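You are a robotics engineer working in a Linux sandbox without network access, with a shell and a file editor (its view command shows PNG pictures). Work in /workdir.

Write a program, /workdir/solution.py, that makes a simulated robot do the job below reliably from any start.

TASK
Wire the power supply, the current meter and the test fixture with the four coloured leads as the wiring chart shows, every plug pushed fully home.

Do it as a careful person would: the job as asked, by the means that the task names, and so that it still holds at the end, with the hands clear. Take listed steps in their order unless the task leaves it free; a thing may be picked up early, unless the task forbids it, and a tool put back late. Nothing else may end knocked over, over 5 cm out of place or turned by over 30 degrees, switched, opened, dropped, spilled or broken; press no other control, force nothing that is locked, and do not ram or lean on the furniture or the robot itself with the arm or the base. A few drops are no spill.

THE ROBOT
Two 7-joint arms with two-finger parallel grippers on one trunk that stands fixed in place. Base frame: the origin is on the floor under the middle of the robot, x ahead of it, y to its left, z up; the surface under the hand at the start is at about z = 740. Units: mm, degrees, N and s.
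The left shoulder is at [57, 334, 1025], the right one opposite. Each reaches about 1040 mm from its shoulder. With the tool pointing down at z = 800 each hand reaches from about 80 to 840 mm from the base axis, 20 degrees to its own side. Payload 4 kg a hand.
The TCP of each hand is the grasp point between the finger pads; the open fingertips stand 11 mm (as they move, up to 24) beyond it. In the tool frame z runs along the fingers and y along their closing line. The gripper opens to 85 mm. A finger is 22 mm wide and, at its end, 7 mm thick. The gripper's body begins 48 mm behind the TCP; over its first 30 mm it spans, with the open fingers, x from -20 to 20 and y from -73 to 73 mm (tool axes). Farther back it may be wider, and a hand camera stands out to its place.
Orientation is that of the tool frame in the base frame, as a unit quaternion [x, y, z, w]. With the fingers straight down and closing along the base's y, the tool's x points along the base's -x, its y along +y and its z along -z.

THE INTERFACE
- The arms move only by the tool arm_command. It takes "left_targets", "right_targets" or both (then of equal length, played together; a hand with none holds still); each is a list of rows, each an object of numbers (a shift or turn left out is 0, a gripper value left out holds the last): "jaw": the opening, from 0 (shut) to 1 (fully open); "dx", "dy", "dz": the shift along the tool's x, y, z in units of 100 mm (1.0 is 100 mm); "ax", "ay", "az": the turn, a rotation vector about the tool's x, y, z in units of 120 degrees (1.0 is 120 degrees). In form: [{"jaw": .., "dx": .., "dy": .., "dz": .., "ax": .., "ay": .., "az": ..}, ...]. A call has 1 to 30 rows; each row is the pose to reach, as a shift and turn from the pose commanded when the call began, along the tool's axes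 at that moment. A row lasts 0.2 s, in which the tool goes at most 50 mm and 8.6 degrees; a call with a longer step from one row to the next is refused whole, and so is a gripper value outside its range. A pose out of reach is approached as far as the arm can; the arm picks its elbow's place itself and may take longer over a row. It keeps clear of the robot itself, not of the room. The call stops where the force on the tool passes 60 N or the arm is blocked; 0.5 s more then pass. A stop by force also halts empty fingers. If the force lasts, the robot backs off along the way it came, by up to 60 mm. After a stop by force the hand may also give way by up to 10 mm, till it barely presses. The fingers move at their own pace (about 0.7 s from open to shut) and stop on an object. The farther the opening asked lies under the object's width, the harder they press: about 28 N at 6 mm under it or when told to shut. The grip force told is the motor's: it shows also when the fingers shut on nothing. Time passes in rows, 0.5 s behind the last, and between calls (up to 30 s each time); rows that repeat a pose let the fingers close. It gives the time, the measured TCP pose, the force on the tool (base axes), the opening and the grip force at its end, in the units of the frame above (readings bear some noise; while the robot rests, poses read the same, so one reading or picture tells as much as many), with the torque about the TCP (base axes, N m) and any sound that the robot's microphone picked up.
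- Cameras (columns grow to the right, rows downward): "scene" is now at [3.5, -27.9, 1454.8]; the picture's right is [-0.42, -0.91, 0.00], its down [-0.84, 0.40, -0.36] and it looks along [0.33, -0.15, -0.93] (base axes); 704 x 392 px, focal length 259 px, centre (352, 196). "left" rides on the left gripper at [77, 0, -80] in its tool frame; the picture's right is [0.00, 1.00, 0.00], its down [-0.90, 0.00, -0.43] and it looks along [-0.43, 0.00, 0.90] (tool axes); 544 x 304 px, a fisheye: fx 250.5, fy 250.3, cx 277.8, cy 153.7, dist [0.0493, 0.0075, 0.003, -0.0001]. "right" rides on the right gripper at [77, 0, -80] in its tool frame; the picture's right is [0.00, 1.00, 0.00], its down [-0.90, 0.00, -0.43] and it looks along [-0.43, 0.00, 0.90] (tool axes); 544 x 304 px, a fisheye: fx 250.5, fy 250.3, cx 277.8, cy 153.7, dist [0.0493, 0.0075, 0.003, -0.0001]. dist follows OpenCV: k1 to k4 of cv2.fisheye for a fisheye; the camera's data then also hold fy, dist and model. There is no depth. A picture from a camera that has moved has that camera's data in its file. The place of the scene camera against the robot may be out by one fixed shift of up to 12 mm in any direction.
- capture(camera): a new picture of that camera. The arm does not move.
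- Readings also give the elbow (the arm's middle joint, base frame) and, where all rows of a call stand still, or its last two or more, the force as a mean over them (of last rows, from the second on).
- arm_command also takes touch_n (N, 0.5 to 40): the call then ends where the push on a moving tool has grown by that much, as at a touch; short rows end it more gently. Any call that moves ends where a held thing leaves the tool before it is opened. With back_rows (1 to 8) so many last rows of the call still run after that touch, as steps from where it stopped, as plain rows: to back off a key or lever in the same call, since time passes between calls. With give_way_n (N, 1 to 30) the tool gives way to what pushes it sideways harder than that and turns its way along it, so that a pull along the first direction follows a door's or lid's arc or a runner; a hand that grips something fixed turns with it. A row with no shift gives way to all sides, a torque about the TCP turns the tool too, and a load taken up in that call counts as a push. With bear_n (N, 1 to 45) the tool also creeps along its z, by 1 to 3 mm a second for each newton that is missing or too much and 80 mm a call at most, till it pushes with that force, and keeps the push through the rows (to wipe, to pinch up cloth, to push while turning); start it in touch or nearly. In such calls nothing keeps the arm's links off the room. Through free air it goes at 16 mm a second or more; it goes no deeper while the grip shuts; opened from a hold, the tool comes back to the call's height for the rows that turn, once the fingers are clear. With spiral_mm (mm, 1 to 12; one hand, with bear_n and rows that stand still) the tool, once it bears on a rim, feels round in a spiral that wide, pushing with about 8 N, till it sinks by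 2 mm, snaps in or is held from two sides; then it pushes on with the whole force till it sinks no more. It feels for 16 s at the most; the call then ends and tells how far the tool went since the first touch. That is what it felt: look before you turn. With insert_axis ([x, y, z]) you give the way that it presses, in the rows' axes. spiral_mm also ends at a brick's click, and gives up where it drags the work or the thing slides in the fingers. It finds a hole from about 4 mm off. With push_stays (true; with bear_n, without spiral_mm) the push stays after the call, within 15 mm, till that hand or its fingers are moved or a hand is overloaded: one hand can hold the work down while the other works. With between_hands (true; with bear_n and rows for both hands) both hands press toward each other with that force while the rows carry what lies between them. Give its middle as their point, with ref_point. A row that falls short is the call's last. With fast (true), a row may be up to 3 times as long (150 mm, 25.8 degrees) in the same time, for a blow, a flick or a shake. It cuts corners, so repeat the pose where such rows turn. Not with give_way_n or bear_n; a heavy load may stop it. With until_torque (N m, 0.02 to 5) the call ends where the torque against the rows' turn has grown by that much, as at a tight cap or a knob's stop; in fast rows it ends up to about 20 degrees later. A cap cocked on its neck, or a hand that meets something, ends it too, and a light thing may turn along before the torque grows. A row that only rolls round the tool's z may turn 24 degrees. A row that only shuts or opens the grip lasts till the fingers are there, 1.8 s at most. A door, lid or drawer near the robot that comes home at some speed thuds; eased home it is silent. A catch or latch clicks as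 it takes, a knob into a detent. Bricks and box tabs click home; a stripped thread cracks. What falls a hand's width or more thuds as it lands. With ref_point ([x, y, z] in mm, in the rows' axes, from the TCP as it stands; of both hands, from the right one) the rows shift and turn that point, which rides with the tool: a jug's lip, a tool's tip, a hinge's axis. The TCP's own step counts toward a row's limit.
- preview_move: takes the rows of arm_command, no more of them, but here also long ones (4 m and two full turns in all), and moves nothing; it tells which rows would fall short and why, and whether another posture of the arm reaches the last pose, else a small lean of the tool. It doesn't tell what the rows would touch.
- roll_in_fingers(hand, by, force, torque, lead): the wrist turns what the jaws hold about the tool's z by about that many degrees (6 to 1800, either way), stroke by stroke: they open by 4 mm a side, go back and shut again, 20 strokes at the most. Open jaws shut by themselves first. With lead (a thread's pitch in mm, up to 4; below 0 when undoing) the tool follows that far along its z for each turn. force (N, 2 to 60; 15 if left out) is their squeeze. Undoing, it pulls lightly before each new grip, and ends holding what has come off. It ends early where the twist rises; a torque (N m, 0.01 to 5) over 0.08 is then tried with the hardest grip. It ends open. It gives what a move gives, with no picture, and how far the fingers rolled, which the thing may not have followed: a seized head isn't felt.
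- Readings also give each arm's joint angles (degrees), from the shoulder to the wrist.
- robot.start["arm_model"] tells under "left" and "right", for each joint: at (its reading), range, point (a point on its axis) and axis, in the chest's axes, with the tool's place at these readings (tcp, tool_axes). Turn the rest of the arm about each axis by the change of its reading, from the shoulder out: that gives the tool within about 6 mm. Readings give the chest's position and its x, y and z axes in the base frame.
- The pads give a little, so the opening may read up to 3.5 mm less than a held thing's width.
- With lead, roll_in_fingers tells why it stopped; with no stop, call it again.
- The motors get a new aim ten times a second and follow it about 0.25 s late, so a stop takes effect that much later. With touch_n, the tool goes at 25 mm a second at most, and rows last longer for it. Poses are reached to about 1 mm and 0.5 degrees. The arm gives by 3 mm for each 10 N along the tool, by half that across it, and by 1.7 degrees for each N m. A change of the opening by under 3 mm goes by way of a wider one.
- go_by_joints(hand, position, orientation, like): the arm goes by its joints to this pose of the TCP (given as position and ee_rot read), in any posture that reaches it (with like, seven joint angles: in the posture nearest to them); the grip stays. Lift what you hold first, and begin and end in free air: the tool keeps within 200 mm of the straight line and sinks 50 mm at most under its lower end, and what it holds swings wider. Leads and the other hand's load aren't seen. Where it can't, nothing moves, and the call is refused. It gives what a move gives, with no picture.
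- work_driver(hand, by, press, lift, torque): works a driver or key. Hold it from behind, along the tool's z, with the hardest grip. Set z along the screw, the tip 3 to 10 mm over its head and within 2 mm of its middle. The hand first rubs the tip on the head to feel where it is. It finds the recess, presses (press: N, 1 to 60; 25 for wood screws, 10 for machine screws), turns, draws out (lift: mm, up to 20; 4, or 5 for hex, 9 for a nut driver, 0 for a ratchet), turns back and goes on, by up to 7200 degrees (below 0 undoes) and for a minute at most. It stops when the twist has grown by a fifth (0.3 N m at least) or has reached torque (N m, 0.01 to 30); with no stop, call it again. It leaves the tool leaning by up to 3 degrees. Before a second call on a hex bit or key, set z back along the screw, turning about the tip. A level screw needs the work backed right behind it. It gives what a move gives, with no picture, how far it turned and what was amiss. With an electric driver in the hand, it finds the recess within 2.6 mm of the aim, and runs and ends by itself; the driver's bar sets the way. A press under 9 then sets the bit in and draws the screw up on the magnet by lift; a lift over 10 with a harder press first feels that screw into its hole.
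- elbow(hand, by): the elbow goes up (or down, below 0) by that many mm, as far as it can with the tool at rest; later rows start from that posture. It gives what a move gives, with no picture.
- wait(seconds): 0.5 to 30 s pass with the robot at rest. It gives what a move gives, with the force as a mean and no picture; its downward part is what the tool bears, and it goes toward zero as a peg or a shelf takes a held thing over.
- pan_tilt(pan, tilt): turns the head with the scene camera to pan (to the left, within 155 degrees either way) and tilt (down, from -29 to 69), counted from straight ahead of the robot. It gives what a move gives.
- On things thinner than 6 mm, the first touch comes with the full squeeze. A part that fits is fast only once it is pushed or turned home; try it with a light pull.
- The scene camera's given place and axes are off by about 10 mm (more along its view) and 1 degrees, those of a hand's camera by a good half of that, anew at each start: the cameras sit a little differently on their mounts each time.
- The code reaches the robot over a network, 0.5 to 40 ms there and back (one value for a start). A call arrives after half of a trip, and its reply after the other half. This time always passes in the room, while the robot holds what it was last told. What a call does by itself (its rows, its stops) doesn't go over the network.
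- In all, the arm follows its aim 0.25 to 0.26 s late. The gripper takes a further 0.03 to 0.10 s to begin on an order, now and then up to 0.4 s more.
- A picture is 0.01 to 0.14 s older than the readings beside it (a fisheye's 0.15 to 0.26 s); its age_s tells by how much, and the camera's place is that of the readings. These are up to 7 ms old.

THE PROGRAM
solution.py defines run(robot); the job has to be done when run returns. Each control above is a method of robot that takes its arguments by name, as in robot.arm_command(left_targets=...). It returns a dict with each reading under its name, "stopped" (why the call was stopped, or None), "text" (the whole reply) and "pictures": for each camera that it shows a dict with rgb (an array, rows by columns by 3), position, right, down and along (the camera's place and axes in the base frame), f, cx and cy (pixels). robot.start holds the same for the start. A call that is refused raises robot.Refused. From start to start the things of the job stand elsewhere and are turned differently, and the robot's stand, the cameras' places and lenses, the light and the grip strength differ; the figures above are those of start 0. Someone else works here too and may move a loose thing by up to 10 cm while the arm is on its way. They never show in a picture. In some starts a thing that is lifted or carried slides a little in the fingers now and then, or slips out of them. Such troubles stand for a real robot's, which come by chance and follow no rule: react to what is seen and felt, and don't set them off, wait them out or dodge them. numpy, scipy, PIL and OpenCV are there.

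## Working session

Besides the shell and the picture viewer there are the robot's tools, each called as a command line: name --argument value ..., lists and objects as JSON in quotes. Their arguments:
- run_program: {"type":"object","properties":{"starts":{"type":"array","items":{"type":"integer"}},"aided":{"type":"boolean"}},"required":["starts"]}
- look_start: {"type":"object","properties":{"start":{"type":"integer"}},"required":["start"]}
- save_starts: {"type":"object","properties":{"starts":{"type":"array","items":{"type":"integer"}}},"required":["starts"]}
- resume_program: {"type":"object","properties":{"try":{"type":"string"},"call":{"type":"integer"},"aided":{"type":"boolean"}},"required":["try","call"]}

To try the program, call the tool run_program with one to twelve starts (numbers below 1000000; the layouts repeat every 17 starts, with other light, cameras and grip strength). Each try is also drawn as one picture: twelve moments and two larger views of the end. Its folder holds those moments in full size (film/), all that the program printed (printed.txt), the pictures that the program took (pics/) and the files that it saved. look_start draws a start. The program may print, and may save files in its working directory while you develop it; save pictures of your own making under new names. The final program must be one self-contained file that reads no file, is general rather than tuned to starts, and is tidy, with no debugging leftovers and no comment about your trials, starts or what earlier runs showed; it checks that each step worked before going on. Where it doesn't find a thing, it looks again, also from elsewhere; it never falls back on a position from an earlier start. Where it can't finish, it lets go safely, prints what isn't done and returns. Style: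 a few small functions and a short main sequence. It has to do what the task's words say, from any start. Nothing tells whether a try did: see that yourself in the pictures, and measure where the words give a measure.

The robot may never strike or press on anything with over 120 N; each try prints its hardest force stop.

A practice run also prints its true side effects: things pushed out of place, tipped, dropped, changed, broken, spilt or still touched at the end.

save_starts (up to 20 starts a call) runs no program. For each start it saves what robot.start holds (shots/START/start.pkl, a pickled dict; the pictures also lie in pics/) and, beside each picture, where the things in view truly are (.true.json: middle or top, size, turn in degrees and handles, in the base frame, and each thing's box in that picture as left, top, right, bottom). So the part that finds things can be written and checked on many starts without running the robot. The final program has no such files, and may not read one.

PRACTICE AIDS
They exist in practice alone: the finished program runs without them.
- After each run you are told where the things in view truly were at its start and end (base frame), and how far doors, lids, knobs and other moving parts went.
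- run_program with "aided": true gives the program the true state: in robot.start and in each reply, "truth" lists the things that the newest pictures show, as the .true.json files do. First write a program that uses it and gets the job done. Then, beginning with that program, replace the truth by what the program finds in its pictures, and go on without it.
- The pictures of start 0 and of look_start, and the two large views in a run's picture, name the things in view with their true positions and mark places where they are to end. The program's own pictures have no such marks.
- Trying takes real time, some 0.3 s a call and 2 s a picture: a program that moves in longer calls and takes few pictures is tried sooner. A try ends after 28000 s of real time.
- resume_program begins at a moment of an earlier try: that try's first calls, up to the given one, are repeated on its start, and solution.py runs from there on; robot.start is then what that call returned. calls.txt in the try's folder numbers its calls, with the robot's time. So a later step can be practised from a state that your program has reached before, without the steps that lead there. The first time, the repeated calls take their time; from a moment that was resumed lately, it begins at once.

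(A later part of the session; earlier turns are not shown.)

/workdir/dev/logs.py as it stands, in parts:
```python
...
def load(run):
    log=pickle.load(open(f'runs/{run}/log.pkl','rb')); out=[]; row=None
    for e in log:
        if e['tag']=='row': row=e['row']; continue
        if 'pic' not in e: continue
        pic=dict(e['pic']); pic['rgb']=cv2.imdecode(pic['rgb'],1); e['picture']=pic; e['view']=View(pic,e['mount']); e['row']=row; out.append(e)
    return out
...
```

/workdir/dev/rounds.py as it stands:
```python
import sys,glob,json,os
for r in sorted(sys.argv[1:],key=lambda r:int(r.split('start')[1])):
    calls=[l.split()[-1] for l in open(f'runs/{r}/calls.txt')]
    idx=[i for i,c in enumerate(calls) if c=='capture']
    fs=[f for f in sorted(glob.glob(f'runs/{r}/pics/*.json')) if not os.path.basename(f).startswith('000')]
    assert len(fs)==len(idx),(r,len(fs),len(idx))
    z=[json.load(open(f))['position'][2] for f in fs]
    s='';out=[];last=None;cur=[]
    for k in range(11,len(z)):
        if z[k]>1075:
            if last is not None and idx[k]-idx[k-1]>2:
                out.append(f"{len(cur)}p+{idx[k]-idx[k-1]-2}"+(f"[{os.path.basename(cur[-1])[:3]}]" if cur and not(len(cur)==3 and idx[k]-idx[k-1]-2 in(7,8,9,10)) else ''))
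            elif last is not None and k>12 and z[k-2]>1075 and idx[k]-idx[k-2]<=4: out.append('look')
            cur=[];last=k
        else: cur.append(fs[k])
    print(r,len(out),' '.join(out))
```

run_program --starts '[697374,287981,829823,402835,889325,772638,940939,827720,729835,593921,35710,939652]' --aided false

```text
start 697374: the program ran to its end; ended at 531 s after 276 calls; force stops 0; side effects: none; picture: runs/031_start697374/film.png
truly, at the start (base frame, mm): blue lead middle [294.0, 209.0, 742.0]; blue plug middle [423.0, 216.0, 746.0], turned -104.0 degrees; blue plug middle [403.0, 140.0, 746.0], turned -104.0 degrees; red lead middle [324.0, 88.0, 742.0]; red plug middle [453.0, 102.0, 746.0], turned -101.0 degrees; red plug middle [437.0, 26.0, 746.0], turned -101.0 degrees; black lead middle [246.0, 11.0, 742.0]; black plug middle [373.0, -9.0, 746.0], turned -116.0 degrees; black plug middle [339.0, -79.0, 746.0], turned -116.0 degrees; yellow lead middle [327.0, -172.0, 742.0]; yellow plug middle [402.0, -68.0, 746.0], turned -53.0 degrees; yellow plug middle [449.0, -130.0, 746.0], turned -53.0 degrees; large heat sink middle [505.0, 335.0, 755.0], turned -90.0 degrees; flash module middle [404.0, 340.0, 767.0], turned -90.0 degrees; thumb nut middle [344.0, 310.0, 764.0], turned -90.0 degrees; clock cell middle [358.0, 366.0, 758.0], turned -90.0 degrees
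truly, at the end (base frame, mm): blue lead middle [394.0, 37.0, 765.0]; blue plug middle [497.0, -83.0, 776.0], turned -90.0 degrees; blue plug middle [497.0, 143.0, 776.0], turned -90.0 degrees; red lead middle [390.0, 76.0, 760.0]; red plug middle [497.0, 177.0, 776.0], turned -90.0 degrees; red plug middle [497.0, 47.0, 776.0], turned -90.0 degrees; black lead middle [389.0, -3.0, 759.0]; black plug middle [497.0, 109.0, 776.0], turned -90.0 degrees; black plug middle [497.0, -117.0, 776.0], turned -90.0 degrees; yellow lead middle [400.0, -72.0, 761.0]; yellow plug middle [497.0, -151.0, 776.0], turned -90.0 degrees; yellow plug middle [497.0, 13.0, 776.0], turned -90.0 degrees; mainboard middle [435.0, 515.0, 762.0], turned -90.0 degrees; brown mailer left back ear middle [446.0, -457.0, 741.0], turned to 0.0 degrees (shut 90.0, open 0.0); brown mailer left outer wall middle [364.0, -447.0, 741.0], turned to -0.0 degrees (shut 90.0, open 0.0); flash module middle [404.0, 340.0, 767.0], turned -90.0 degrees
truly, parts that move: brown mailer left back ear turns from 90 (shut) to 0 (open) degrees: 0 at the start, 0 to 0 on the way, 0 at the end; brown mailer left outer wall turns from 90 (shut) to 0 (open) degrees: -0 at the start, -0 to -0 on the way, -0 at the end; brown mailer left wall top turns from 90 (shut) to 0 (open) degrees: 0 at the start, 0 to 0 on the way, 0 at the end; brown mailer back wall turns from 90 (shut) to 0 (open) degrees: -0 at the start, -0 to -0 on the way, -0 at the end; brown mailer left inner wall turns from 90 (shut) to 0 (open) degrees: 0 at the start, 0 to 0 on the way, 0 at the end
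All four leads are plugged in as the chart shows.

start 287981: the program ran to its end; ended at 815 s after 393 calls; force stops 0; side effects: none; picture: runs/031_start287981/film.png
truly, at the start (base frame, mm): blue lead middle [419.0, 115.0, 744.0]; blue plug middle [522.0, 190.0, 746.0], turned -74.0 degrees; blue plug middle [550.0, 114.0, 746.0], turned -75.0 degrees; red lead middle [400.0, 116.0, 743.0]; red plug middle [526.0, 153.0, 746.0], turned -86.0 degrees; red plug middle [521.0, 73.0, 746.0], turned -94.0 degrees; black lead middle [308.0, 99.0, 740.0]; black plug middle [443.0, 114.0, 746.0], turned -96.0 degrees; black plug middle [415.0, 45.0, 746.0], turned -96.0 degrees; yellow lead middle [416.0, -59.0, 742.0]; yellow plug middle [542.0, -86.0, 746.0], turned -120.0 degrees; yellow plug middle [504.0, -153.0, 746.0], turned -120.0 degrees; flash module middle [504.0, 390.0, 767.0], turned -90.0 degrees; thumb nut middle [444.0, 360.0, 764.0], turned -90.0 degrees; thumb nut middle [398.0, 360.0, 764.0], turned -90.0 degrees; clock cell middle [458.0, 416.0, 758.0], turned -90.0 degrees
truly, at the end (base frame, mm): blue lead middle [497.0, 80.0, 767.0]; blue plug middle [597.0, -33.0, 776.0], turned -90.0 degrees; blue plug middle [597.0, 193.0, 776.0], turned -90.0 degrees; red lead middle [479.0, 163.0, 757.0]; red plug middle [597.0, 227.0, 776.0], turned -90.0 degrees; red plug middle [597.0, 97.0, 776.0], turned -90.0 degrees; black lead middle [493.0, 50.0, 769.0]; black plug middle [597.0, -67.0, 776.0], turned -90.0 degrees; black plug middle [597.0, 159.0, 776.0], turned 90.0 degrees; yellow lead middle [500.0, -20.0, 765.0]; yellow plug middle [597.0, -101.0, 776.0], turned -90.0 degrees; yellow plug middle [597.0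, 63.0, 776.0], turned -90.0 degrees; processor middle [406.0, 414.0, 761.0], turned -90.0 degrees; clock cell middle [458.0, 416.0, 758.0], turned -90.0 degrees; thumb nut middle [398.0, 360.0, 764.0], turned -90.0 degrees; thumb nut middle [444.0, 360.0, 764.0], turned -90.0 degrees
truly, parts that move: brown mailer front wall turns from 90 (shut) to 0 (open) degrees: 0 at the start, 0 to 0 on the way, 0 at the end; brown mailer left front ear turns from 90 (shut) to 0 (open) degrees: -0 at the start, -0 to -0 on the way, -0 at the end; brown mailer left outer wall turns from 90 (shut) to 0 (open) degrees: -0 at the start, -0 to -0 on the way, -0 at the end; brown mailer left inner wall turns from 90 (shut) to 0 (open) degrees: 0 at the start, 0 to 0 on the way, 0 at the end; brown mailer left wall top turns from 90 (shut) to 0 (open) degrees: 0 at the start, 0 to 0 on the way, 0 at the end
All four leads are plugged in as the chart shows.

start 829823: the program ran to its end; ended at 480 s after 233 calls; force stops 0; side effects: none; picture: runs/031_start829823/film.png
truly, at the start (base frame, mm): blue lead middle [373.0, 174.0, 742.0]; blue plug middle [502.0, 181.0, 746.0], turned -105.0 degrees; blue plug middle [482.0, 105.0, 746.0], turned -105.0 degrees; red lead middle [408.0, 9.0, 742.0]; red plug middle [526.0, 63.0, 746.0], turned -83.0 degrees; red plug middle [536.0, -14.0, 746.0], turned -83.0 degrees; black lead middle [347.0, -38.0, 743.0]; black plug middle [462.0, 20.0, 746.0], turned -81.0 degrees; black plug middle [475.0, -57.0, 746.0], turned -81.0 degrees; yellow lead middle [328.0, -157.0, 742.0]; yellow plug middle [452.0, -121.0, 746.0], turned -92.0 degrees; yellow plug middle [450.0, -199.0, 746.0], turned -92.0 degrees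; thumb nut middle [398.0, 260.0, 764.0], turned -90.0 degrees; thumb nut middle [444.0, 260.0, 764.0], turned -90.0 degrees; remote middle [600.0, -337.0, 748.0], turned -4.0 degrees; flash module middle [504.0, 290.0, 767.0], turned -90.0 degrees
truly, at the end (base frame, mm): blue lead middle [499.0, -17.0, 766.0]; blue plug middle [598.0, -133.0, 776.0], turned -90.0 degrees; blue plug middle [597.0, 93.0, 776.0], turned -90.0 degrees; red lead middle [478.0, 60.0, 757.0]; red plug middle [597.0, 127.0, 776.0], turned -90.0 degrees; red plug middle [597.0, -3.0, 776.0], turned -90.0 degrees; black lead middle [491.0, -51.0, 763.0]; black plug middle [598.0, -167.0, 776.0], turned -90.0 degrees; black plug middle [597.0, 59.0, 776.0], turned 90.0 degrees; yellow lead middle [480.0, -114.0, 762.0]; yellow plug middle [597.0, -37.0, 776.0], turned -90.0 degrees; yellow plug middle [598.0, -201.0, 776.0], turned -90.0 degrees; brown mailer left front ear middle [383.0, -506.0, 741.0], turned to -0.0 degrees (shut 90.0, open 0.0); brown mailer left wall top middle [464.0, -464.0, 741.0], turned to 0.0 degrees (shut 90.0, open 0.0); brown mailer left outer wall middle [464.0, -497.0, 741.0], turned to -0.0 degrees (shut 90.0, open 0.0); brown mailer left inner wall middle [464.0, -432.0, 741.0], turned to 0.0 degrees (shut 90.0, open 0.0)
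truly, parts that move: brown mailer left inner wall turns from 90 (shut) to 0 (open) degrees: 0 at the start, 0 to 0 on the way, 0 at the end; brown mailer left front ear turns from 90 (shut) to 0 (open) degrees: -0 at the start, -0 to -0 on the way, -0 at the end; brown mailer left wall top turns from 90 (shut) to 0 (open) degrees: 0 at the start, 0 to 0 on the way, 0 at the end; brown mailer left outer wall turns from 90 (shut) to 0 (open) degrees: -0 at the start, -0 to -0 on the way, -0 at the end
All four leads are plugged in as the chart shows.

start 402835: the program ran to its end; ended at 493 s after 265 calls; force stops 0; side effects: none; picture: runs/031_start402835/film.png
truly, at the start (base frame, mm): blue lead middle [329.0, 331.0, 742.0]; blue plug middle [458.0, 333.0, 746.0], turned -106.0 degrees; blue plug middle [436.0, 259.0, 746.0], turned -106.0 degrees; red lead middle [272.0, 138.0, 742.0]; red plug middle [382.0, 206.0, 746.0], turned -76.0 degrees; red plug middle [402.0, 130.0, 746.0], turned -76.0 degrees; black lead middle [307.0, 21.0, 742.0]; black plug middle [419.0, 85.0, 746.0], turned -77.0 degrees; black plug middle [436.0, 9.0, 746.0], turned -77.0 degrees; yellow lead middle [342.0, -95.0, 742.0]; yellow plug middle [463.0, -52.0, 746.0], turned -88.0 degrees; yellow plug middle [466.0, -130.0, 746.0], turned -88.0 degrees; remote middle [500.0, -187.0, 748.0], turned -4.0 degrees; flash module middle [404.0, 440.0, 767.0], turned -90.0 degrees; thumb nut middle [344.0, 410.0, 764.0], turned -90.0 degrees; clock cell middle [358.0, 466.0, 758.0], turned -90.0 degrees
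truly, at the end (base frame, mm): blue lead middle [395.0, 137.0, 765.0]; blue plug middle [497.0, 17.0, 776.0], turned -90.0 degrees; blue plug middle [497.0, 243.0, 776.0], turned -90.0 degrees; red lead middle [390.0, 175.0, 761.0]; red plug middle [497.0, 277.0, 776.0], turned -90.0 degrees; red plug middle [497.0, 147.0, 776.0], turned -90.0 degrees; black lead middle [389.0, 95.0, 759.0]; black plug middle [497.0, 209.0, 776.0], turned -90.0 degrees; black plug middle [497.0, -17.0, 776.0], turned -90.0 degrees; yellow lead middle [400.0, 30.0, 764.0]; yellow plug middle [497.0, -51.0, 776.0], turned -90.0 degrees; yellow plug middle [497.0, 113.0, 776.0], turned -90.0 degrees; flash module middle [404.0, 440.0, 767.0], turned -90.0 degrees; thumb nut middle [344.0, 410.0, 764.0], turned -90.0 degrees; clock cell middle [358.0, 466.0, 758.0], turned -90.0 degrees; brown mailer back wall middle [447.0, -465.0, 741.0], turned to -0.0 degrees (shut 90.0, open 0.0)
truly, parts that move: brown mailer back wall turns from 90 (shut) to 0 (open) degrees: -0 at the start, -0 to -0 on the way, -0 at the end; brown mailer right back ear turns from 90 (shut) to 0 (open) degrees: 0 at the start, 0 to 0 on the way, 0 at the end; brown mailer lid turns from 90 (shut) to 0 (open) degrees: 0 at the start, 0 to 0 on the way, 0 at the end; brown mailer left inner wall turns from 90 (shut) to 0 (open) degrees: 0 at the start, 0 to 0 on the way, 0 at the end; brown mailer left wall top turns from 90 (shut) to 0 (open) degrees: 0 at the start, 0 to 0 on the way, 0 at the end
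All four leads are plugged in as the chart shows.

start 889325: the program ran to its end; ended at 485 s after 258 calls; force stops 0; side effects: none; picture: runs/031_start889325/film.png
truly, at the start (base frame, mm): blue lead middle [336.0, 140.0, 742.0]; blue plug middle [465.0, 134.0, 746.0], turned -110.0 degrees; blue plug middle [438.0, 61.0, 746.0], turned -110.0 degrees; red lead middle [385.0, -2.0, 742.0]; red plug middle [501.0, 62.0, 746.0], turned -84.0 degrees; red plug middle [509.0, -15.0, 746.0], turned -84.0 degrees; black lead middle [323.0, -207.0, 742.0]; black plug middle [413.0, -116.0, 746.0], turned -65.0 degrees; black plug middle [451.0, -184.0, 746.0], turned -63.0 degrees; yellow lead middle [316.0, -253.0, 744.0]; yellow plug middle [445.0, -255.0, 746.0], turned -100.0 degrees; yellow plug middle [426.0, -311.0, 746.0], turned -102.0 degrees; remote middle [550.0, -387.0, 748.0], turned -4.0 degrees; cartridge middle [540.0, -480.0, 748.0], turned -86.0 degrees; brown mailer left inner wall middle [414.0, -482.0, 741.0], turned to 0.0 degrees (shut 90.0, open 0.0); dongle middle [625.0, -467.0, 748.0], turned -95.0 degrees
truly, at the end (base frame, mm): blue lead middle [449.0, -68.0, 767.0]; blue plug middle [547.0, -183.0, 776.0], turned -90.0 degrees; blue plug middle [547.0, 43.0, 776.0], turned -90.0 degrees; red lead middle [443.0, 11.0, 759.0]; red plug middle [547.0, -53.0, 776.0], turned -90.0 degrees; red plug middle [547.0, 77.0, 776.0], turned -90.0 degrees; black lead middle [439.0, -103.0, 759.0]; black plug middle [547.0, 9.0, 776.0], turned -90.0 degrees; black plug middle [547.0, -217.0, 776.0], turned -90.0 degrees; yellow lead middle [431.0, -168.0, 758.0]; yellow plug middle [547.0, -87.0, 776.0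], turned -90.0 degrees; yellow plug middle [547.0, -251.0, 776.0], turned -90.0 degrees; brown mailer left inner wall middle [414.0, -482.0, 741.0], turned to 0.0 degrees (shut 90.0, open 0.0); brown mailer left wall top middle [414.0, -514.0, 741.0], turned to 0.0 degrees (shut 90.0, open 0.0); brown mailer left outer wall middle [414.0, -547.0, 741.0], turned to -0.0 degrees (shut 90.0, open 0.0); mainboard middle [485.0, 415.0, 762.0], turned -90.0 degrees
truly, parts that move: brown mailer left inner wall turns from 90 (shut) to 0 (open) degrees: 0 at the start, 0 to 0 on the way, 0 at the end; brown mailer left wall top turns from 90 (shut) to 0 (open) degrees: 0 at the start, 0 to 0 on the way, 0 at the end; brown mailer left outer wall turns from 90 (shut) to 0 (open) degrees: -0 at the start, -0 to -0 on the way, -0 at the end; brown mailer left front ear turns from 90 (shut) to 0 (open) degrees: -0 at the start, -0 to -0 on the way, -0 at the end
All four leads are plugged in as the chart shows.

start 772638: the program ran to its end; ended at 470 s after 253 calls; force stops 0; side effects: none; picture: runs/031_start772638/film.png
truly, at the start (base frame, mm): blue lead middle [318.0, 178.0, 742.0]; blue plug middle [440.0, 221.0, 746.0], turned -88.0 degrees; blue plug middle [442.0, 143.0, 746.0], turned -89.0 degrees; red lead middle [265.0, 53.0, 742.0]; red plug middle [387.0, 95.0, 746.0], turned -88.0 degrees; red plug middle [389.0, 17.0, 746.0], turned -88.0 degrees; black lead middle [344.0, -37.0, 742.0]; black plug middle [464.0, 19.0, 746.0], turned -89.0 degrees; black plug middle [466.0, -59.0, 746.0], turned -89.0 degrees; yellow lead middle [289.0, -178.0, 742.0]; yellow plug middle [417.0, -167.0, 746.0], turned -103.0 degrees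; yellow plug middle [400.0, -243.0, 746.0], turned -103.0 degrees; flash module middle [404.0, 340.0, 767.0], turned -90.0 degrees; large heat sink middle [505.0, 335.0, 755.0], turned -90.0 degrees; thumb nut middle [344.0, 310.0, 764.0], turned -90.0 degrees; clock cell middle [358.0, 366.0, 758.0], turned -90.0 degrees
truly, at the end (base frame, mm): blue lead middle [394.0, 34.0, 764.0]; blue plug middle [497.0, -83.0, 776.0], turned -90.0 degrees; blue plug middle [497.0, 143.0, 776.0], turned -90.0 degrees; red lead middle [390.0, 79.0, 759.0]; red plug middle [497.0, 177.0, 776.0], turned -90.0 degrees; red plug middle [497.0, 47.0, 776.0], turned -90.0 degrees; black lead middle [414.0, -1.0, 761.0]; black plug middle [497.0, -117.0, 776.0], turned -90.0 degrees; black plug middle [497.0, 109.0, 776.0], turned -90.0 degrees; yellow lead middle [380.0, -67.0, 759.0]; yellow plug middle [497.0, 13.0, 776.0], turned -90.0 degrees; yellow plug middle [497.0, -151.0, 776.0], turned -90.0 degrees; mainboard middle [435.0, 515.0, 762.0], turned -90.0 degrees; brown mailer left back ear middle [446.0, -456.0, 741.0], turned to 0.0 degrees (shut 90.0, open 0.0); brown mailer left outer wall middle [364.0, -447.0, 741.0], turned to -0.0 degrees (shut 90.0, open 0.0); flash module middle [404.0, 340.0, 767.0], turned -90.0 degrees
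truly, parts that move: brown mailer left back ear turns from 90 (shut) to 0 (open) degrees: 0 at the start, 0 to 0 on the way, 0 at the end; brown mailer left outer wall turns from 90 (shut) to 0 (open) degrees: -0 at the start, -0 to -0 on the way, -0 at the end; brown mailer left wall top turns from 90 (shut) to 0 (open) degrees: 0 at the start, 0 to 0 on the way, 0 at the end; brown mailer back wall turns from 90 (shut) to 0 (open) degrees: -0 at the start, -0 to -0 on the way, -0 at the end; brown mailer left inner wall turns from 90 (shut) to 0 (open) degrees: 0 at the start, 0 to 0 on the way, 0 at the end; brown mailer left front ear turns from 90 (shut) to 0 (open) degrees: -0 at the start, -0 to -0 on the way, -0 at the end
All four leads are plugged in as the chart shows.

start 940939: the program ran to its end; ended at 467 s after 262 calls; force stops 0; side effects: none; picture: runs/031_start940939/film.png
truly, at the start (base frame, mm): blue lead middle [365.0, 216.0, 742.0]; blue plug middle [494.0, 215.0, 746.0], turned -108.0 degrees; blue plug middle [470.0, 141.0, 746.0], turned -108.0 degrees; red lead middle [350.0, 42.0, 742.0]; red plug middle [468.0, 95.0, 746.0], turned -84.0 degrees; red plug middle [476.0, 17.0, 746.0], turned -84.0 degrees; black lead middle [368.0, -52.0, 742.0]; black plug middle [490.0, -13.0, 746.0], turned -90.0 degrees; black plug middle [490.0, -91.0, 746.0], turned -90.0 degrees; yellow lead middle [392.0, -207.0, 742.0]; yellow plug middle [511.0, -159.0, 746.0], turned -86.0 degrees; yellow plug middle [517.0, -236.0, 746.0], turned -86.0 degrees; flash module middle [454.0, 340.0, 767.0], turned -90.0 degrees; thumb nut middle [394.0, 310.0, 764.0], turned -90.0 degrees; thumb nut middle [348.0, 310.0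, 764.0], turned -90.0 degrees; large heat sink middle [555.0, 335.0, 755.0], turned -90.0 degrees
truly, at the end (base frame, mm): blue lead middle [444.0, 36.0, 765.0]; blue plug middle [547.0, -83.0, 776.0], turned -91.0 degrees; blue plug middle [547.0, 143.0, 776.0], turned -90.0 degrees; red lead middle [440.0, 76.0, 760.0]; red plug middle [547.0, 177.0, 776.0], turned -90.0 degrees; red plug middle [547.0, 47.0, 776.0], turned -90.0 degrees; black lead middle [439.0, -4.0, 759.0]; black plug middle [547.0, 109.0, 776.0], turned -90.0 degrees; black plug middle [547.0, -117.0, 776.0], turned -90.0 degrees; yellow lead middle [450.0, -72.0, 761.0]; yellow plug middle [547.0, -151.0, 776.0], turned -90.0 degrees; yellow plug middle [547.0, 13.0, 776.0], turned -90.0 degrees; brown mailer left outer wall middle [414.0, -447.0, 741.0], turned to -0.0 degrees (shut 90.0, open 0.0); mainboard middle [485.0, 515.0, 762.0], turned -90.0 degrees; brown mailer left wall top middle [414.0, -414.0, 741.0], turned to 0.0 degrees (shut 90.0, open 0.0); clock cell middle [408.0, 366.0, 758.0], turned -90.0 degrees
truly, parts that move: brown mailer left outer wall turns from 90 (shut) to 0 (open) degrees: -0 at the start, -0 to -0 on the way, -0 at the end; brown mailer left wall top turns from 90 (shut) to 0 (open) degrees: 0 at the start, 0 to 0 on the way, 0 at the end; brown mailer left back ear turns from 90 (shut) to 0 (open) degrees: 0 at the start, 0 to 0 on the way, 0 at the end; brown mailer left inner wall turns from 90 (shut) to 0 (open) degrees: 0 at the start, 0 to 0 on the way, 0 at the end
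All four leads are plugged in as the chart shows.

start 827720: the program ran to its end; ended at 561 s after 276 calls; force stops 0; side effects: none; picture: runs/031_start827720/film.png
truly, at the start (base frame, mm): blue lead middle [363.0, 235.0, 742.0]; blue plug middle [492.0, 239.0, 746.0], turned -109.0 degrees; blue plug middle [467.0, 165.0, 746.0], turned -109.0 degrees; red lead middle [353.0, 109.0, 742.0]; red plug middle [482.0, 118.0, 746.0], turned -104.0 degrees; red plug middle [464.0, 42.0, 746.0], turned -104.0 degrees; black lead middle [314.0, -94.0, 743.0]; black plug middle [410.0, -7.0, 746.0], turned -65.0 degrees; black plug middle [442.0, -78.0, 746.0], turned -65.0 degrees; yellow lead middle [367.0, -132.0, 743.0]; yellow plug middle [494.0, -151.0, 746.0], turned -116.0 degrees; yellow plug middle [460.0, -221.0, 746.0], turned -116.0 degrees; flash module middle [454.0, 340.0, 767.0], turned -90.0 degrees; thumb nut middle [394.0, 310.0, 764.0], turned -90.0 degrees; thumb nut middle [348.0, 310.0, 764.0], turned -90.0 degrees; large heat sink middle [555.0, 335.0, 755.0], turned -90.0 degrees
truly, at the end (base frame, mm): blue lead middle [449.0, 33.0, 774.0]; blue plug middle [547.0, -83.0, 776.0], turned -90.0 degrees; blue plug middle [547.0, 143.0, 776.0], turned -90.0 degrees; red lead middle [428.0, 106.0, 757.0]; red plug middle [547.0, 177.0, 776.0], turned -90.0 degrees; red plug middle [547.0, 47.0, 776.0], turned -90.0 degrees; black lead middle [439.0, -4.0, 758.0]; black plug middle [547.0, 109.0, 776.0], turned -90.0 degrees; black plug middle [547.0, -117.0, 776.0], turned -90.0 degrees; yellow lead middle [454.0, -61.0, 762.0]; yellow plug middle [547.0, -151.0, 776.0], turned -90.0 degrees; yellow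 plug middle [547.0, 13.0, 776.0], turned -90.0 degrees; brown mailer left outer wall middle [414.0, -447.0, 741.0], turned to -0.0 degrees (shut 90.0, open 0.0); mainboard middle [485.0, 515.0, 762.0], turned -90.0 degrees; clock cell middle [408.0, 366.0, 758.0], turned -90.0 degrees; brown mailer left wall top middle [414.0, -414.0, 741.0], turned to 0.0 degrees (shut 90.0, open 0.0)
truly, parts that move: brown mailer left outer wall turns from 90 (shut) to 0 (open) degrees: -0 at the start, -0 to -0 on the way, -0 at the end; brown mailer left wall top turns from 90 (shut) to 0 (open) degrees: 0 at the start, 0 to 0 on the way, 0 at the end; brown mailer left back ear turns from 90 (shut) to 0 (open) degrees: 0 at the start, 0 to 0 on the way, 0 at the end; brown mailer left inner wall turns from 90 (shut) to 0 (open) degrees: 0 at the start, 0 to 0 on the way, 0 at the end
All four leads are plugged in as the chart shows.

start 729835: the program ran to its end; ended at 513 s after 269 calls; force stops 0; side effects: none; picture: runs/031_start729835/film.png
truly, at the start (base frame, mm): blue lead middle [343.0, 136.0, 744.0]; blue plug middle [466.0, 172.0, 746.0], turned -89.0 degrees; blue plug middle [466.0, 94.0, 746.0], turned -92.0 degrees; red lead middle [340.0, 63.0, 742.0]; red plug middle [465.0, 30.0, 746.0], turned -122.0 degrees; red plug middle [423.0, -36.0, 746.0], turned -122.0 degrees; black lead middle [383.0, -87.0, 743.0]; black plug middle [508.0, -56.0, 746.0], turned -94.0 degrees; black plug middle [503.0, -134.0, 746.0], turned -94.0 degrees; yellow lead middle [390.0, -119.0, 742.0]; yellow plug middle [524.0, -89.0, 746.0], turned -89.0 degrees; yellow plug middle [501.0, -166.0, 746.0], turned -95.0 degrees; thumb nut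 middle [394.0, 260.0, 764.0], turned -90.0 degrees; thumb nut middle [348.0, 260.0, 764.0], turned -90.0 degrees; flash module middle [454.0, 290.0, 767.0], turned -90.0 degrees; clock cell middle [408.0, 316.0, 758.0], turned -90.0 degrees
truly, at the end (base frame, mm): blue lead middle [444.0, -13.0, 765.0]; blue plug middle [547.0, -133.0, 776.0], turned -90.0 degrees; blue plug middle [547.0, 93.0, 776.0], turned -90.0 degrees; red lead middle [440.0, 26.0, 760.0]; red plug middle [547.0, 127.0, 776.0], turned -90.0 degrees; red plug middle [547.0, -3.0, 776.0], turned -90.0 degrees; black lead middle [439.0, -52.0, 758.0]; black plug middle [547.0, 59.0, 776.0], turned -90.0 degrees; black plug middle [548.0, -167.0, 776.0], turned -90.0 degrees; yellow lead middle [452.0, -117.0, 762.0]; yellow plug middle [548.0, -201.0, 776.0], turned -90.0 degrees; yellow plug middle [547.0, -37.0, 776.0], turned -90.0 degrees; brown mailer left wall top middle [414.0, -464.0, 741.0], turned to 0.0 degrees (shut 90.0, open 0.0); brown mailer left outer wall middle [414.0, -497.0, 741.0], turned to -0.0 degrees (shut 90.0, open 0.0); mainboard middle [485.0, 465.0, 762.0], turned -90.0 degrees; brown mailer left inner wall middle [414.0, -432.0, 741.0], turned to 0.0 degrees (shut 90.0, open 0.0)
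truly, parts that move: brown mailer left wall top turns from 90 (shut) to 0 (open) degrees: 0 at the start, 0 to 0 on the way, 0 at the end; brown mailer left outer wall turns from 90 (shut) to 0 (open) degrees: -0 at the start, -0 to -0 on the way, -0 at the end; brown mailer left inner wall turns from 90 (shut) to 0 (open) degrees: 0 at the start, 0 to 0 on the way, 0 at the end; brown mailer left back ear turns from 90 (shut) to 0 (open) degrees: 0 at the start, 0 to 0 on the way, 0 at the end
All four leads are plugged in as the chart shows.

start 593921: the program ran to its end; ended at 557 s after 260 calls; force stops 0; side effects: none; picture: runs/031_start593921/film.png
truly, at the start (base frame, mm): blue lead middle [281.0, 145.0, 742.0]; blue plug middle [380.0, 226.0, 746.0], turned -66.0 degrees; blue plug middle [412.0, 155.0, 746.0], turned -70.0 degrees; red lead middle [255.0, 121.0, 745.0]; red plug middle [377.0, 175.0, 746.0], turned -83.0 degrees; red plug middle [376.0, 102.0, 746.0], turned -75.0 degrees; black lead middle [323.0, 50.0, 742.0]; black plug middle [454.0, 45.0, 746.0], turned -105.0 degrees; black plug middle [424.0, -27.0, 746.0], turned -111.0 degrees; yellow lead middle [256.0, -151.0, 742.0]; yellow plug middle [340.0, -52.0, 746.0], turned -58.0 degrees; yellow plug middle [381.0, -118.0, 746.0], turned -58.0 degrees; large heat sink middle [505.0, 335.0, 755.0], turned -90.0 degrees; flash module middle [404.0, 340.0, 767.0], turned -90.0 degrees; thumb nut middle [344.0, 310.0, 764.0], turned -90.0 degrees; clock cell middle [358.0, 366.0, 758.0], turned -90.0 degrees
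truly, at the end (base frame, mm): blue lead middle [403.0, 29.0, 768.0]; blue plug middle [497.0, -83.0, 776.0], turned -90.0 degrees; blue plug middle [497.0, 143.0, 776.0], turned -90.0 degrees; red lead middle [378.0, 113.0, 757.0]; red plug middle [497.0, 177.0, 776.0], turned -90.0 degrees; red plug middle [497.0, 47.0, 776.0], turned -90.0 degrees; black lead middle [412.0, -1.0, 765.0]; black plug middle [497.0, -117.0, 776.0], turned -90.0 degrees; black plug middle [497.0, 109.0, 776.0], turned -90.0 degrees; yellow lead middle [381.0, -70.0, 758.0]; yellow plug middle [497.0, 13.0, 776.0], turned -90.0 degrees; yellow plug middle [497.0, -151.0, 776.0], turned -90.0 degrees; mainboard middle [435.0, 515.0, 762.0], turned -90.0 degrees; brown mailer left back ear middle [446.0, -456.0, 741.0], turned to 0.0 degrees (shut 90.0, open 0.0); brown mailer left outer wall middle [364.0, -447.0, 741.0], turned to -0.0 degrees (shut 90.0, open 0.0); flash module middle [404.0, 340.0, 767.0], turned -90.0 degrees
truly, parts that move: brown mailer left inner wall turns from 90 (shut) to 0 (open) degrees: 0 at the start, 0 to 0 on the way, 0 at the end; brown mailer left back ear turns from 90 (shut) to 0 (open) degrees: 0 at the start, 0 to 0 on the way, 0 at the end; brown mailer left outer wall turns from 90 (shut) to 0 (open) degrees: -0 at the start, -0 to -0 on the way, -0 at the end; brown mailer left wall top turns from 90 (shut) to 0 (open) degrees: 0 at the start, 0 to 0 on the way, 0 at the end; brown mailer back wall turns from 90 (shut) to 0 (open) degrees: -0 at the start, -0 to -0 on the way, -0 at the end
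All four leads are plugged in as the chart shows.

start 35710: the program ran to its end; ended at 506 s after 237 calls; force stops 0; side effects: none; picture: runs/031_start35710/film.png
truly, at the start (base frame, mm): blue lead middle [391.0, 108.0, 742.0]; blue plug middle [519.0, 121.0, 746.0], turned -102.0 degrees; blue plug middle [503.0, 45.0, 746.0], turned -102.0 degrees; red lead middle [428.0, 66.0, 743.0]; red plug middle [556.0, 84.0, 746.0], turned -100.0 degrees; red plug middle [542.0, 7.0, 746.0], turned -100.0 degrees; black lead middle [347.0, -122.0, 742.0]; black plug middle [453.0, -50.0, 746.0], turned -73.0 degrees; black plug middle [476.0, -124.0, 746.0], turned -73.0 degrees; yellow lead middle [438.0, -254.0, 742.0]; yellow plug middle [560.0, -213.0, 746.0], turned -89.0 degrees; yellow plug middle [562.0, -291.0, 746.0], turned -89.0 degrees; thumb nut middle [444.0, 210.0, 764.0], turned -90.0 degrees; thumb nut middle [398.0, 210.0, 764.0], turned -90.0 degrees; flash module middle [504.0, 240.0, 767.0], turned -90.0 degrees; processor middle [406.0, 264.0, 761.0], turned -90.0 degrees
truly, at the end (base frame, mm): blue lead middle [500.0, -67.0, 768.0]; blue plug middle [597.0, -183.0, 776.0], turned -90.0 degrees; blue plug middle [597.0, 43.0, 776.0], turned -90.0 degrees; red lead middle [494.0, 9.0, 758.0]; red plug middle [597.0, -53.0, 776.0], turned -90.0 degrees; red plug middle [597.0, 77.0, 776.0], turned -90.0 degrees; black lead middle [493.0, -99.0, 765.0]; black plug middle [598.0, -217.0, 776.0], turned -90.0 degrees; black plug middle [597.0, 9.0, 776.0], turned -127.0 degrees; yellow lead middle [499.0, -172.0, 764.0]; yellow plug middle [598.0, -251.0, 776.0], turned -90.0 degrees; yellow plug middle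 [597.0, -87.0, 776.0], turned -90.0 degrees; brown mailer left inner wall middle [464.0, -482.0, 741.0], turned to 0.0 degrees (shut 90.0, open 0.0); brown mailer left wall top middle [464.0, -514.0, 741.0], turned to 0.0 degrees (shut 90.0, open 0.0); brown mailer left outer wall middle [464.0, -547.0, 741.0], turned to -0.0 degrees (shut 90.0, open 0.0); brown mailer left front ear middle [383.0, -556.0, 741.0], turned to -0.0 degrees (shut 90.0, open 0.0)
truly, parts that move: brown mailer left inner wall turns from 90 (shut) to 0 (open) degrees: 0 at the start, 0 to 0 on the way, 0 at the end; brown mailer left wall top turns from 90 (shut) to 0 (open) degrees: 0 at the start, 0 to 0 on the way, 0 at the end; brown mailer left outer wall turns from 90 (shut) to 0 (open) degrees: -0 at the start, -0 to -0 on the way, -0 at the end; brown mailer left front ear turns from 90 (shut) to 0 (open) degrees: -0 at the start, -0 to -0 on the way, -0 at the end
All four leads are plugged in as the chart shows.

start 939652: the program ran to its end; ended at 501 s after 267 calls; force stops 0; side effects: none; picture: runs/031_start939652/film.png
truly, at the start (base frame, mm): blue lead middle [287.0, 235.0, 742.0]; blue plug middle [415.0, 254.0, 746.0], turned -99.0 degrees; blue plug middle [403.0, 177.0, 746.0], turned -99.0 degrees; red lead middle [329.0, 46.0, 742.0]; red plug middle [443.0, 108.0, 746.0], turned -78.0 degrees; red plug middle [457.0, 31.0, 746.0], turned -79.0 degrees; black lead middle [248.0, 65.0, 744.0]; black plug middle [377.0, 59.0, 746.0], turned -111.0 degrees; black plug middle [351.0, -12.0, 746.0], turned -110.0 degrees; yellow lead middle [331.0, -207.0, 742.0]; yellow plug middle [436.0, -132.0, 746.0], turned -72.0 degrees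; yellow plug middle [460.0, -206.0, 746.0], turned -72.0 degrees; remote middle [500.0, -287.0, 748.0], turned -4.0 degrees; dongle middle [575.0, -367.0, 748.0], turned -95.0 degrees; cartridge middle [490.0, -380.0, 748.0], turned -86.0 degrees; thumb nut middle [344.0, 310.0, 764.0], turned -90.0 degrees
truly, at the end (base frame, mm): blue lead middle [403.0, 29.0, 769.0]; blue plug middle [497.0, -83.0, 776.0], turned -90.0 degrees; blue plug middle [497.0, 143.0, 776.0], turned -90.0 degrees; red lead middle [378.0, 113.0, 757.0]; red plug middle [497.0, 177.0, 776.0], turned -90.0 degrees; red plug middle [497.0, 47.0, 776.0], turned -90.0 degrees; black lead middle [412.0, -1.0, 764.0]; black plug middle [497.0, -117.0, 776.0], turned -90.0 degrees; black plug middle [497.0, 109.0, 776.0], turned -90.0 degrees; yellow lead middle [399.0, -73.0, 760.0]; yellow plug middle [497.0, -151.0, 776.0], turned -90.0 degrees; yellow plug middle [497.0, 13.0, 776.0], turned -90.0 degrees; mainboard middle [435.0, 515.0, 762.0], turned -90.0 degrees; brown mailer left back ear middle [446.0, -457.0, 741.0], turned to 0.0 degrees (shut 90.0, open 0.0); brown mailer left outer wall middle [364.0, -447.0, 741.0], turned to -0.0 degrees (shut 90.0, open 0.0); flash module middle [404.0, 340.0, 767.0], turned -90.0 degrees
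truly, parts that move: brown mailer left back ear turns from 90 (shut) to 0 (open) degrees: 0 at the start, 0 to 0 on the way, 0 at the end; brown mailer left outer wall turns from 90 (shut) to 0 (open) degrees: -0 at the start, -0 to -0 on the way, -0 at the end; brown mailer left wall top turns from 90 (shut) to 0 (open) degrees: 0 at the start, 0 to 0 on the way, 0 at the end; brown mailer back wall turns from 90 (shut) to 0 (open) degrees: -0 at the start, -0 to -0 on the way, -0 at the end; brown mailer left inner wall turns from 90 (shut) to 0 (open) degrees: 0 at the start, 0 to 0 on the way, 0 at the end
All four leads are plugged in as the chart shows.
```

```bash
cd /workdir && python3 dev/rounds.py $(ls runs | grep ^031); cat dev/sv.py; ls runs/031_start35710 runs/031_start35710/film; ls runs/031_start35710/pics | tail -8
```

```text
031_start35710 8 3p+7 3p+8 3p+8 3p+7 3p+9 3p+8 3p+10 3p+10
031_start287981 17 2p+10[046] 3p+9 3p+10 3p+10 2p+5[162] 2p+5[178] 0p+9 2p+5[209] 0p+12 0p+11 3p+10 0p+11 0p+12 3p+10 3p+10 3p+10 3p+10
031_start402835 9 3p+10 3p+8 3p+10 3p+10 3p+10 3p+10 0p+13 3p+10 3p+10
031_start593921 9 3p+8 3p+8 2p+10[107] 3p+9 3p+10 3p+9 3p+8 3p+7 3p+10
031_start697374 9 2p+11[045] 3p+10 3p+9 3p+10 3p+10 3p+10 3p+10 3p+8 3p+10
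031_start729835 9 2p+12[045] 3p+8 3p+10 3p+9 3p+10 3p+10 3p+10 3p+8 3p+10
031_start772638 8 3p+10 3p+7 3p+10 3p+8 3p+10 3p+10 3p+10 3p+10
031_start827720 10 3p+8 3p+9 0p+11 0p+13 3p+10 3p+10 3p+8 3p+10 3p+10 3p+7
031_start829823 8 3p+10 3p+9 3p+7 3p+8 3p+10 3p+10 3p+8 3p+8
031_start889325 8 3p+10 3p+9 3p+10 3p+10 3p+10 3p+10 3p+10 3p+10
031_start939652 9 3p+10 3p+10 3p+10 3p+10 3p+8 3p+9 3p+10 0p+11 3p+10
031_start940939 9 3p+10 3p+10 3p+8 3p+9 3p+10 3p+10 0p+10 3p+10 3p+10
import cv2,glob,numpy as np,os,json,sys
r=sys.argv[1]; side=float(sys.argv[2]); cols=int(sys.argv[3])
fs=[f for f in sorted(glob.glob(f'runs/{r}/pics/*.png')) if not os.path.basename(f).startswith('000')][11:]
P=[json.load(open(f[:-3]+'json'))['position'] for f in fs]
sv=[(f,p) for f,p in zip(fs,P) if p[2]>1075]
sel=[max(sv[i:i+2],key=lambda x:side*x[1][1])[0] for i in range(0,len(sv),2)]
if len(sys.argv)>4: sel=[sel[int(k)] for k in sys.argv[4:]]
ims=[]
for f in sel:
    im=cv2.imread(f)[::-1,::-1][50:304,92:452].copy(); cv2.putText(im,os.path.basename(f),(5,15),0,0.5,(0,0,255),2); ims.append(im)
ims+=[ims[0]*0]*(-len(ims)%cols)
cv2.imwrite('tmp/a.png',np.vstack([np.hstack(ims[i:i+cols]) for i in range(0,len(ims),cols)]))
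runs/031_start35710:
calls.txt
film
film.png
pics
printed.txt
solution.py

runs/031_start35710/film:
00_0s.png
01_20s.png
02_45s.png
03_105s.png
04_126s.png
05_161s.png
06_218s.png
07_256s.png
08_308s.png
09_367s.png
10_452s.png
11_506s.png
246_right.json
246_right.png
254_right.json
254_right.png
266_right.json
266_right.png
268_right.json
268_right.png
```

View /workdir/runs/031_start35710/film.png

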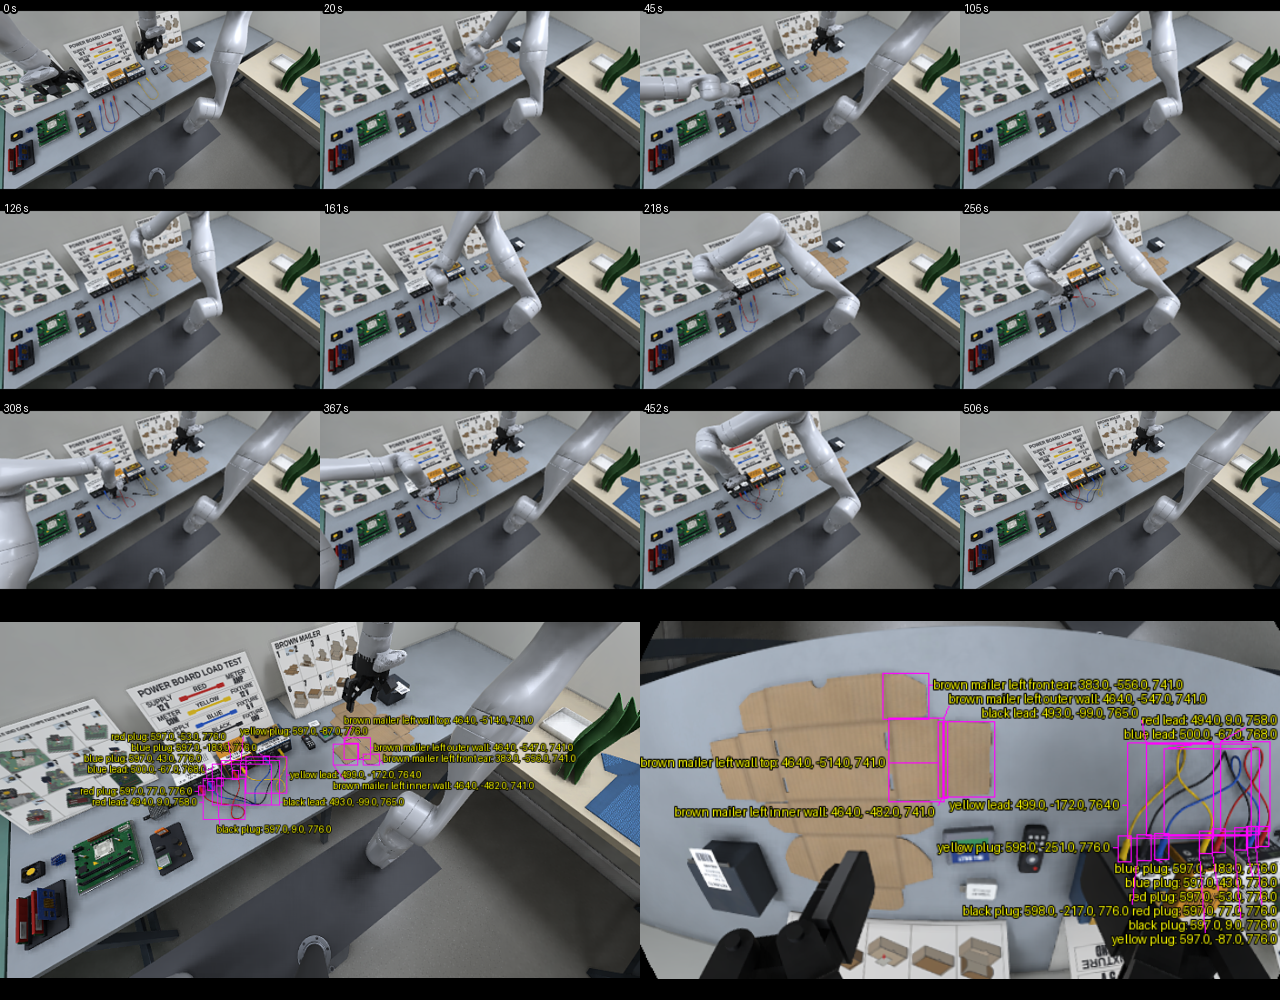

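```bash
cd /workdir && cat > dev/last.py <<'E'
import cv2,glob,numpy as np,os,json,sys
ims=[]
for r in sys.argv[1:]:
    fs=sorted(glob.glob(f'runs/{r}/pics/*.png'))[-2:]
    f=max(fs,key=lambda f:json.load(open(f[:-3]+'json'))['position'][1])
    im=cv2.imread(f)[::-1,::-1][70:230,170:470]
    im=cv2.resize(im,None,fx=3,fy=3,interpolation=cv2.INTER_CUBIC).copy()
    cv2.putText(im,r+' '+os.path.basename(f),(5,20),0,0.7,(0,0,255),2); ims.append(im)
cv2.imwrite('tmp/b.png',np.vstack(ims))
E
python3 dev/last.py 031_start35710 031_start287981 031_start829823; python3 dev/sv.py 031_start287981 1 4; cat runs/031_start287981/printed.txt | head; sed -n 150,260p runs/031_start287981/calls.txt | cut -c1-150
```

```text
All four leads are plugged in as the chart shows.
150 330.8 s capture
151 331.9 s arm_command
152 333.7 s arm_command
153 333.7 s capture
154 334.8 s arm_command
155 335.5 s arm_command
156 338.1 s arm_command
157 339.5 s arm_command
158 340.6 s arm_command
159 342.1 s arm_command
160 342.2 s capture
161 344.4 s arm_command
162 344.4 s capture
163 360.1 s go_by_joints
164 365.5 s go_by_joints
165 367.2 s arm_command
166 368.2 s arm_command
167 368.9 s arm_command
168 369.7 s arm_command
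169 372.5 s arm_command
170 373.9 s arm_command
171 375.2 s arm_command
172 377.8 s arm_command
173 377.8 s capture
174 380.0 s arm_command
175 380.1 s capture
176 396.5 s go_by_joints
177 397.7 s arm_command
178 397.7 s capture
179 399.1 s arm_command
180 400.8 s arm_command
181 400.9 s capture
182 401.9 s arm_command
183 402.6 s arm_command
184 405.3 s arm_command
185 406.6 s arm_command
186 407.9 s arm_command
187 410.0 s arm_command
188 410.0 s capture
189 412.4 s arm_command
190 412.4 s capture
191 432.5 s go_by_joints
192 434.2 s arm_command
193 435.2 s arm_command
194 435.9 s arm_command
195 436.6 s arm_command
196 439.2 s arm_command
197 440.1 s arm_command
198 441.1 s arm_command
199 443.2 s arm_command
200 444.1 s arm_command
201 445.5 s arm_command
202 447.4 s arm_command
203 453.5 s arm_command
204 453.5 s capture
205 456.6 s arm_command
206 456.6 s capture
207 471.4 s go_by_joints
208 473.1 s arm_command
209 474.1 s arm_command
210 474.8 s arm_command
211 477.4 s arm_command
212 478.3 s arm_command
213 479.4 s arm_command
214 481.6 s arm_command
215 482.5 s arm_command
216 483.9 s arm_command
217 485.0 s arm_command
218 487.5 s arm_command
219 487.5 s capture
220 489.8 s arm_command
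221 489.8 s capture
222 503.1 s go_by_joints
223 504.2 s arm_command
224 504.2 s capture
225 506.1 s arm_command
226 508.6 s arm_command
227 508.7 s capture
228 509.8 s arm_command
229 510.5 s arm_command
230 511.3 s arm_command
231 514.1 s arm_command
232 515.1 s arm_command
233 517.8 s arm_command
234 520.4 s arm_command
235 520.5 s capture
236 523.2 s arm_command
237 524.7 s arm_command
238 525.4 s arm_command
239 526.1 s arm_command
240 526.9 s arm_command
241 529.6 s arm_command
242 533.6 s arm_command
243 534.5 s arm_command
244 535.9 s arm_command
245 536.8 s arm_command
246 538.9 s arm_command
247 538.9 s capture
248 541.1 s arm_command
249 541.2 s capture
250 551.7 s go_by_joints
251 553.5 s arm_command
252 554.4 s arm_command
253 555.2 s arm_command
254 555.9 s arm_command
255 556.6 s arm_command
256 559.2 s arm_command
257 560.1 s arm_command
258 561.1 s arm_command
259 562.4 s arm_command
260 563.7 s arm_command
```

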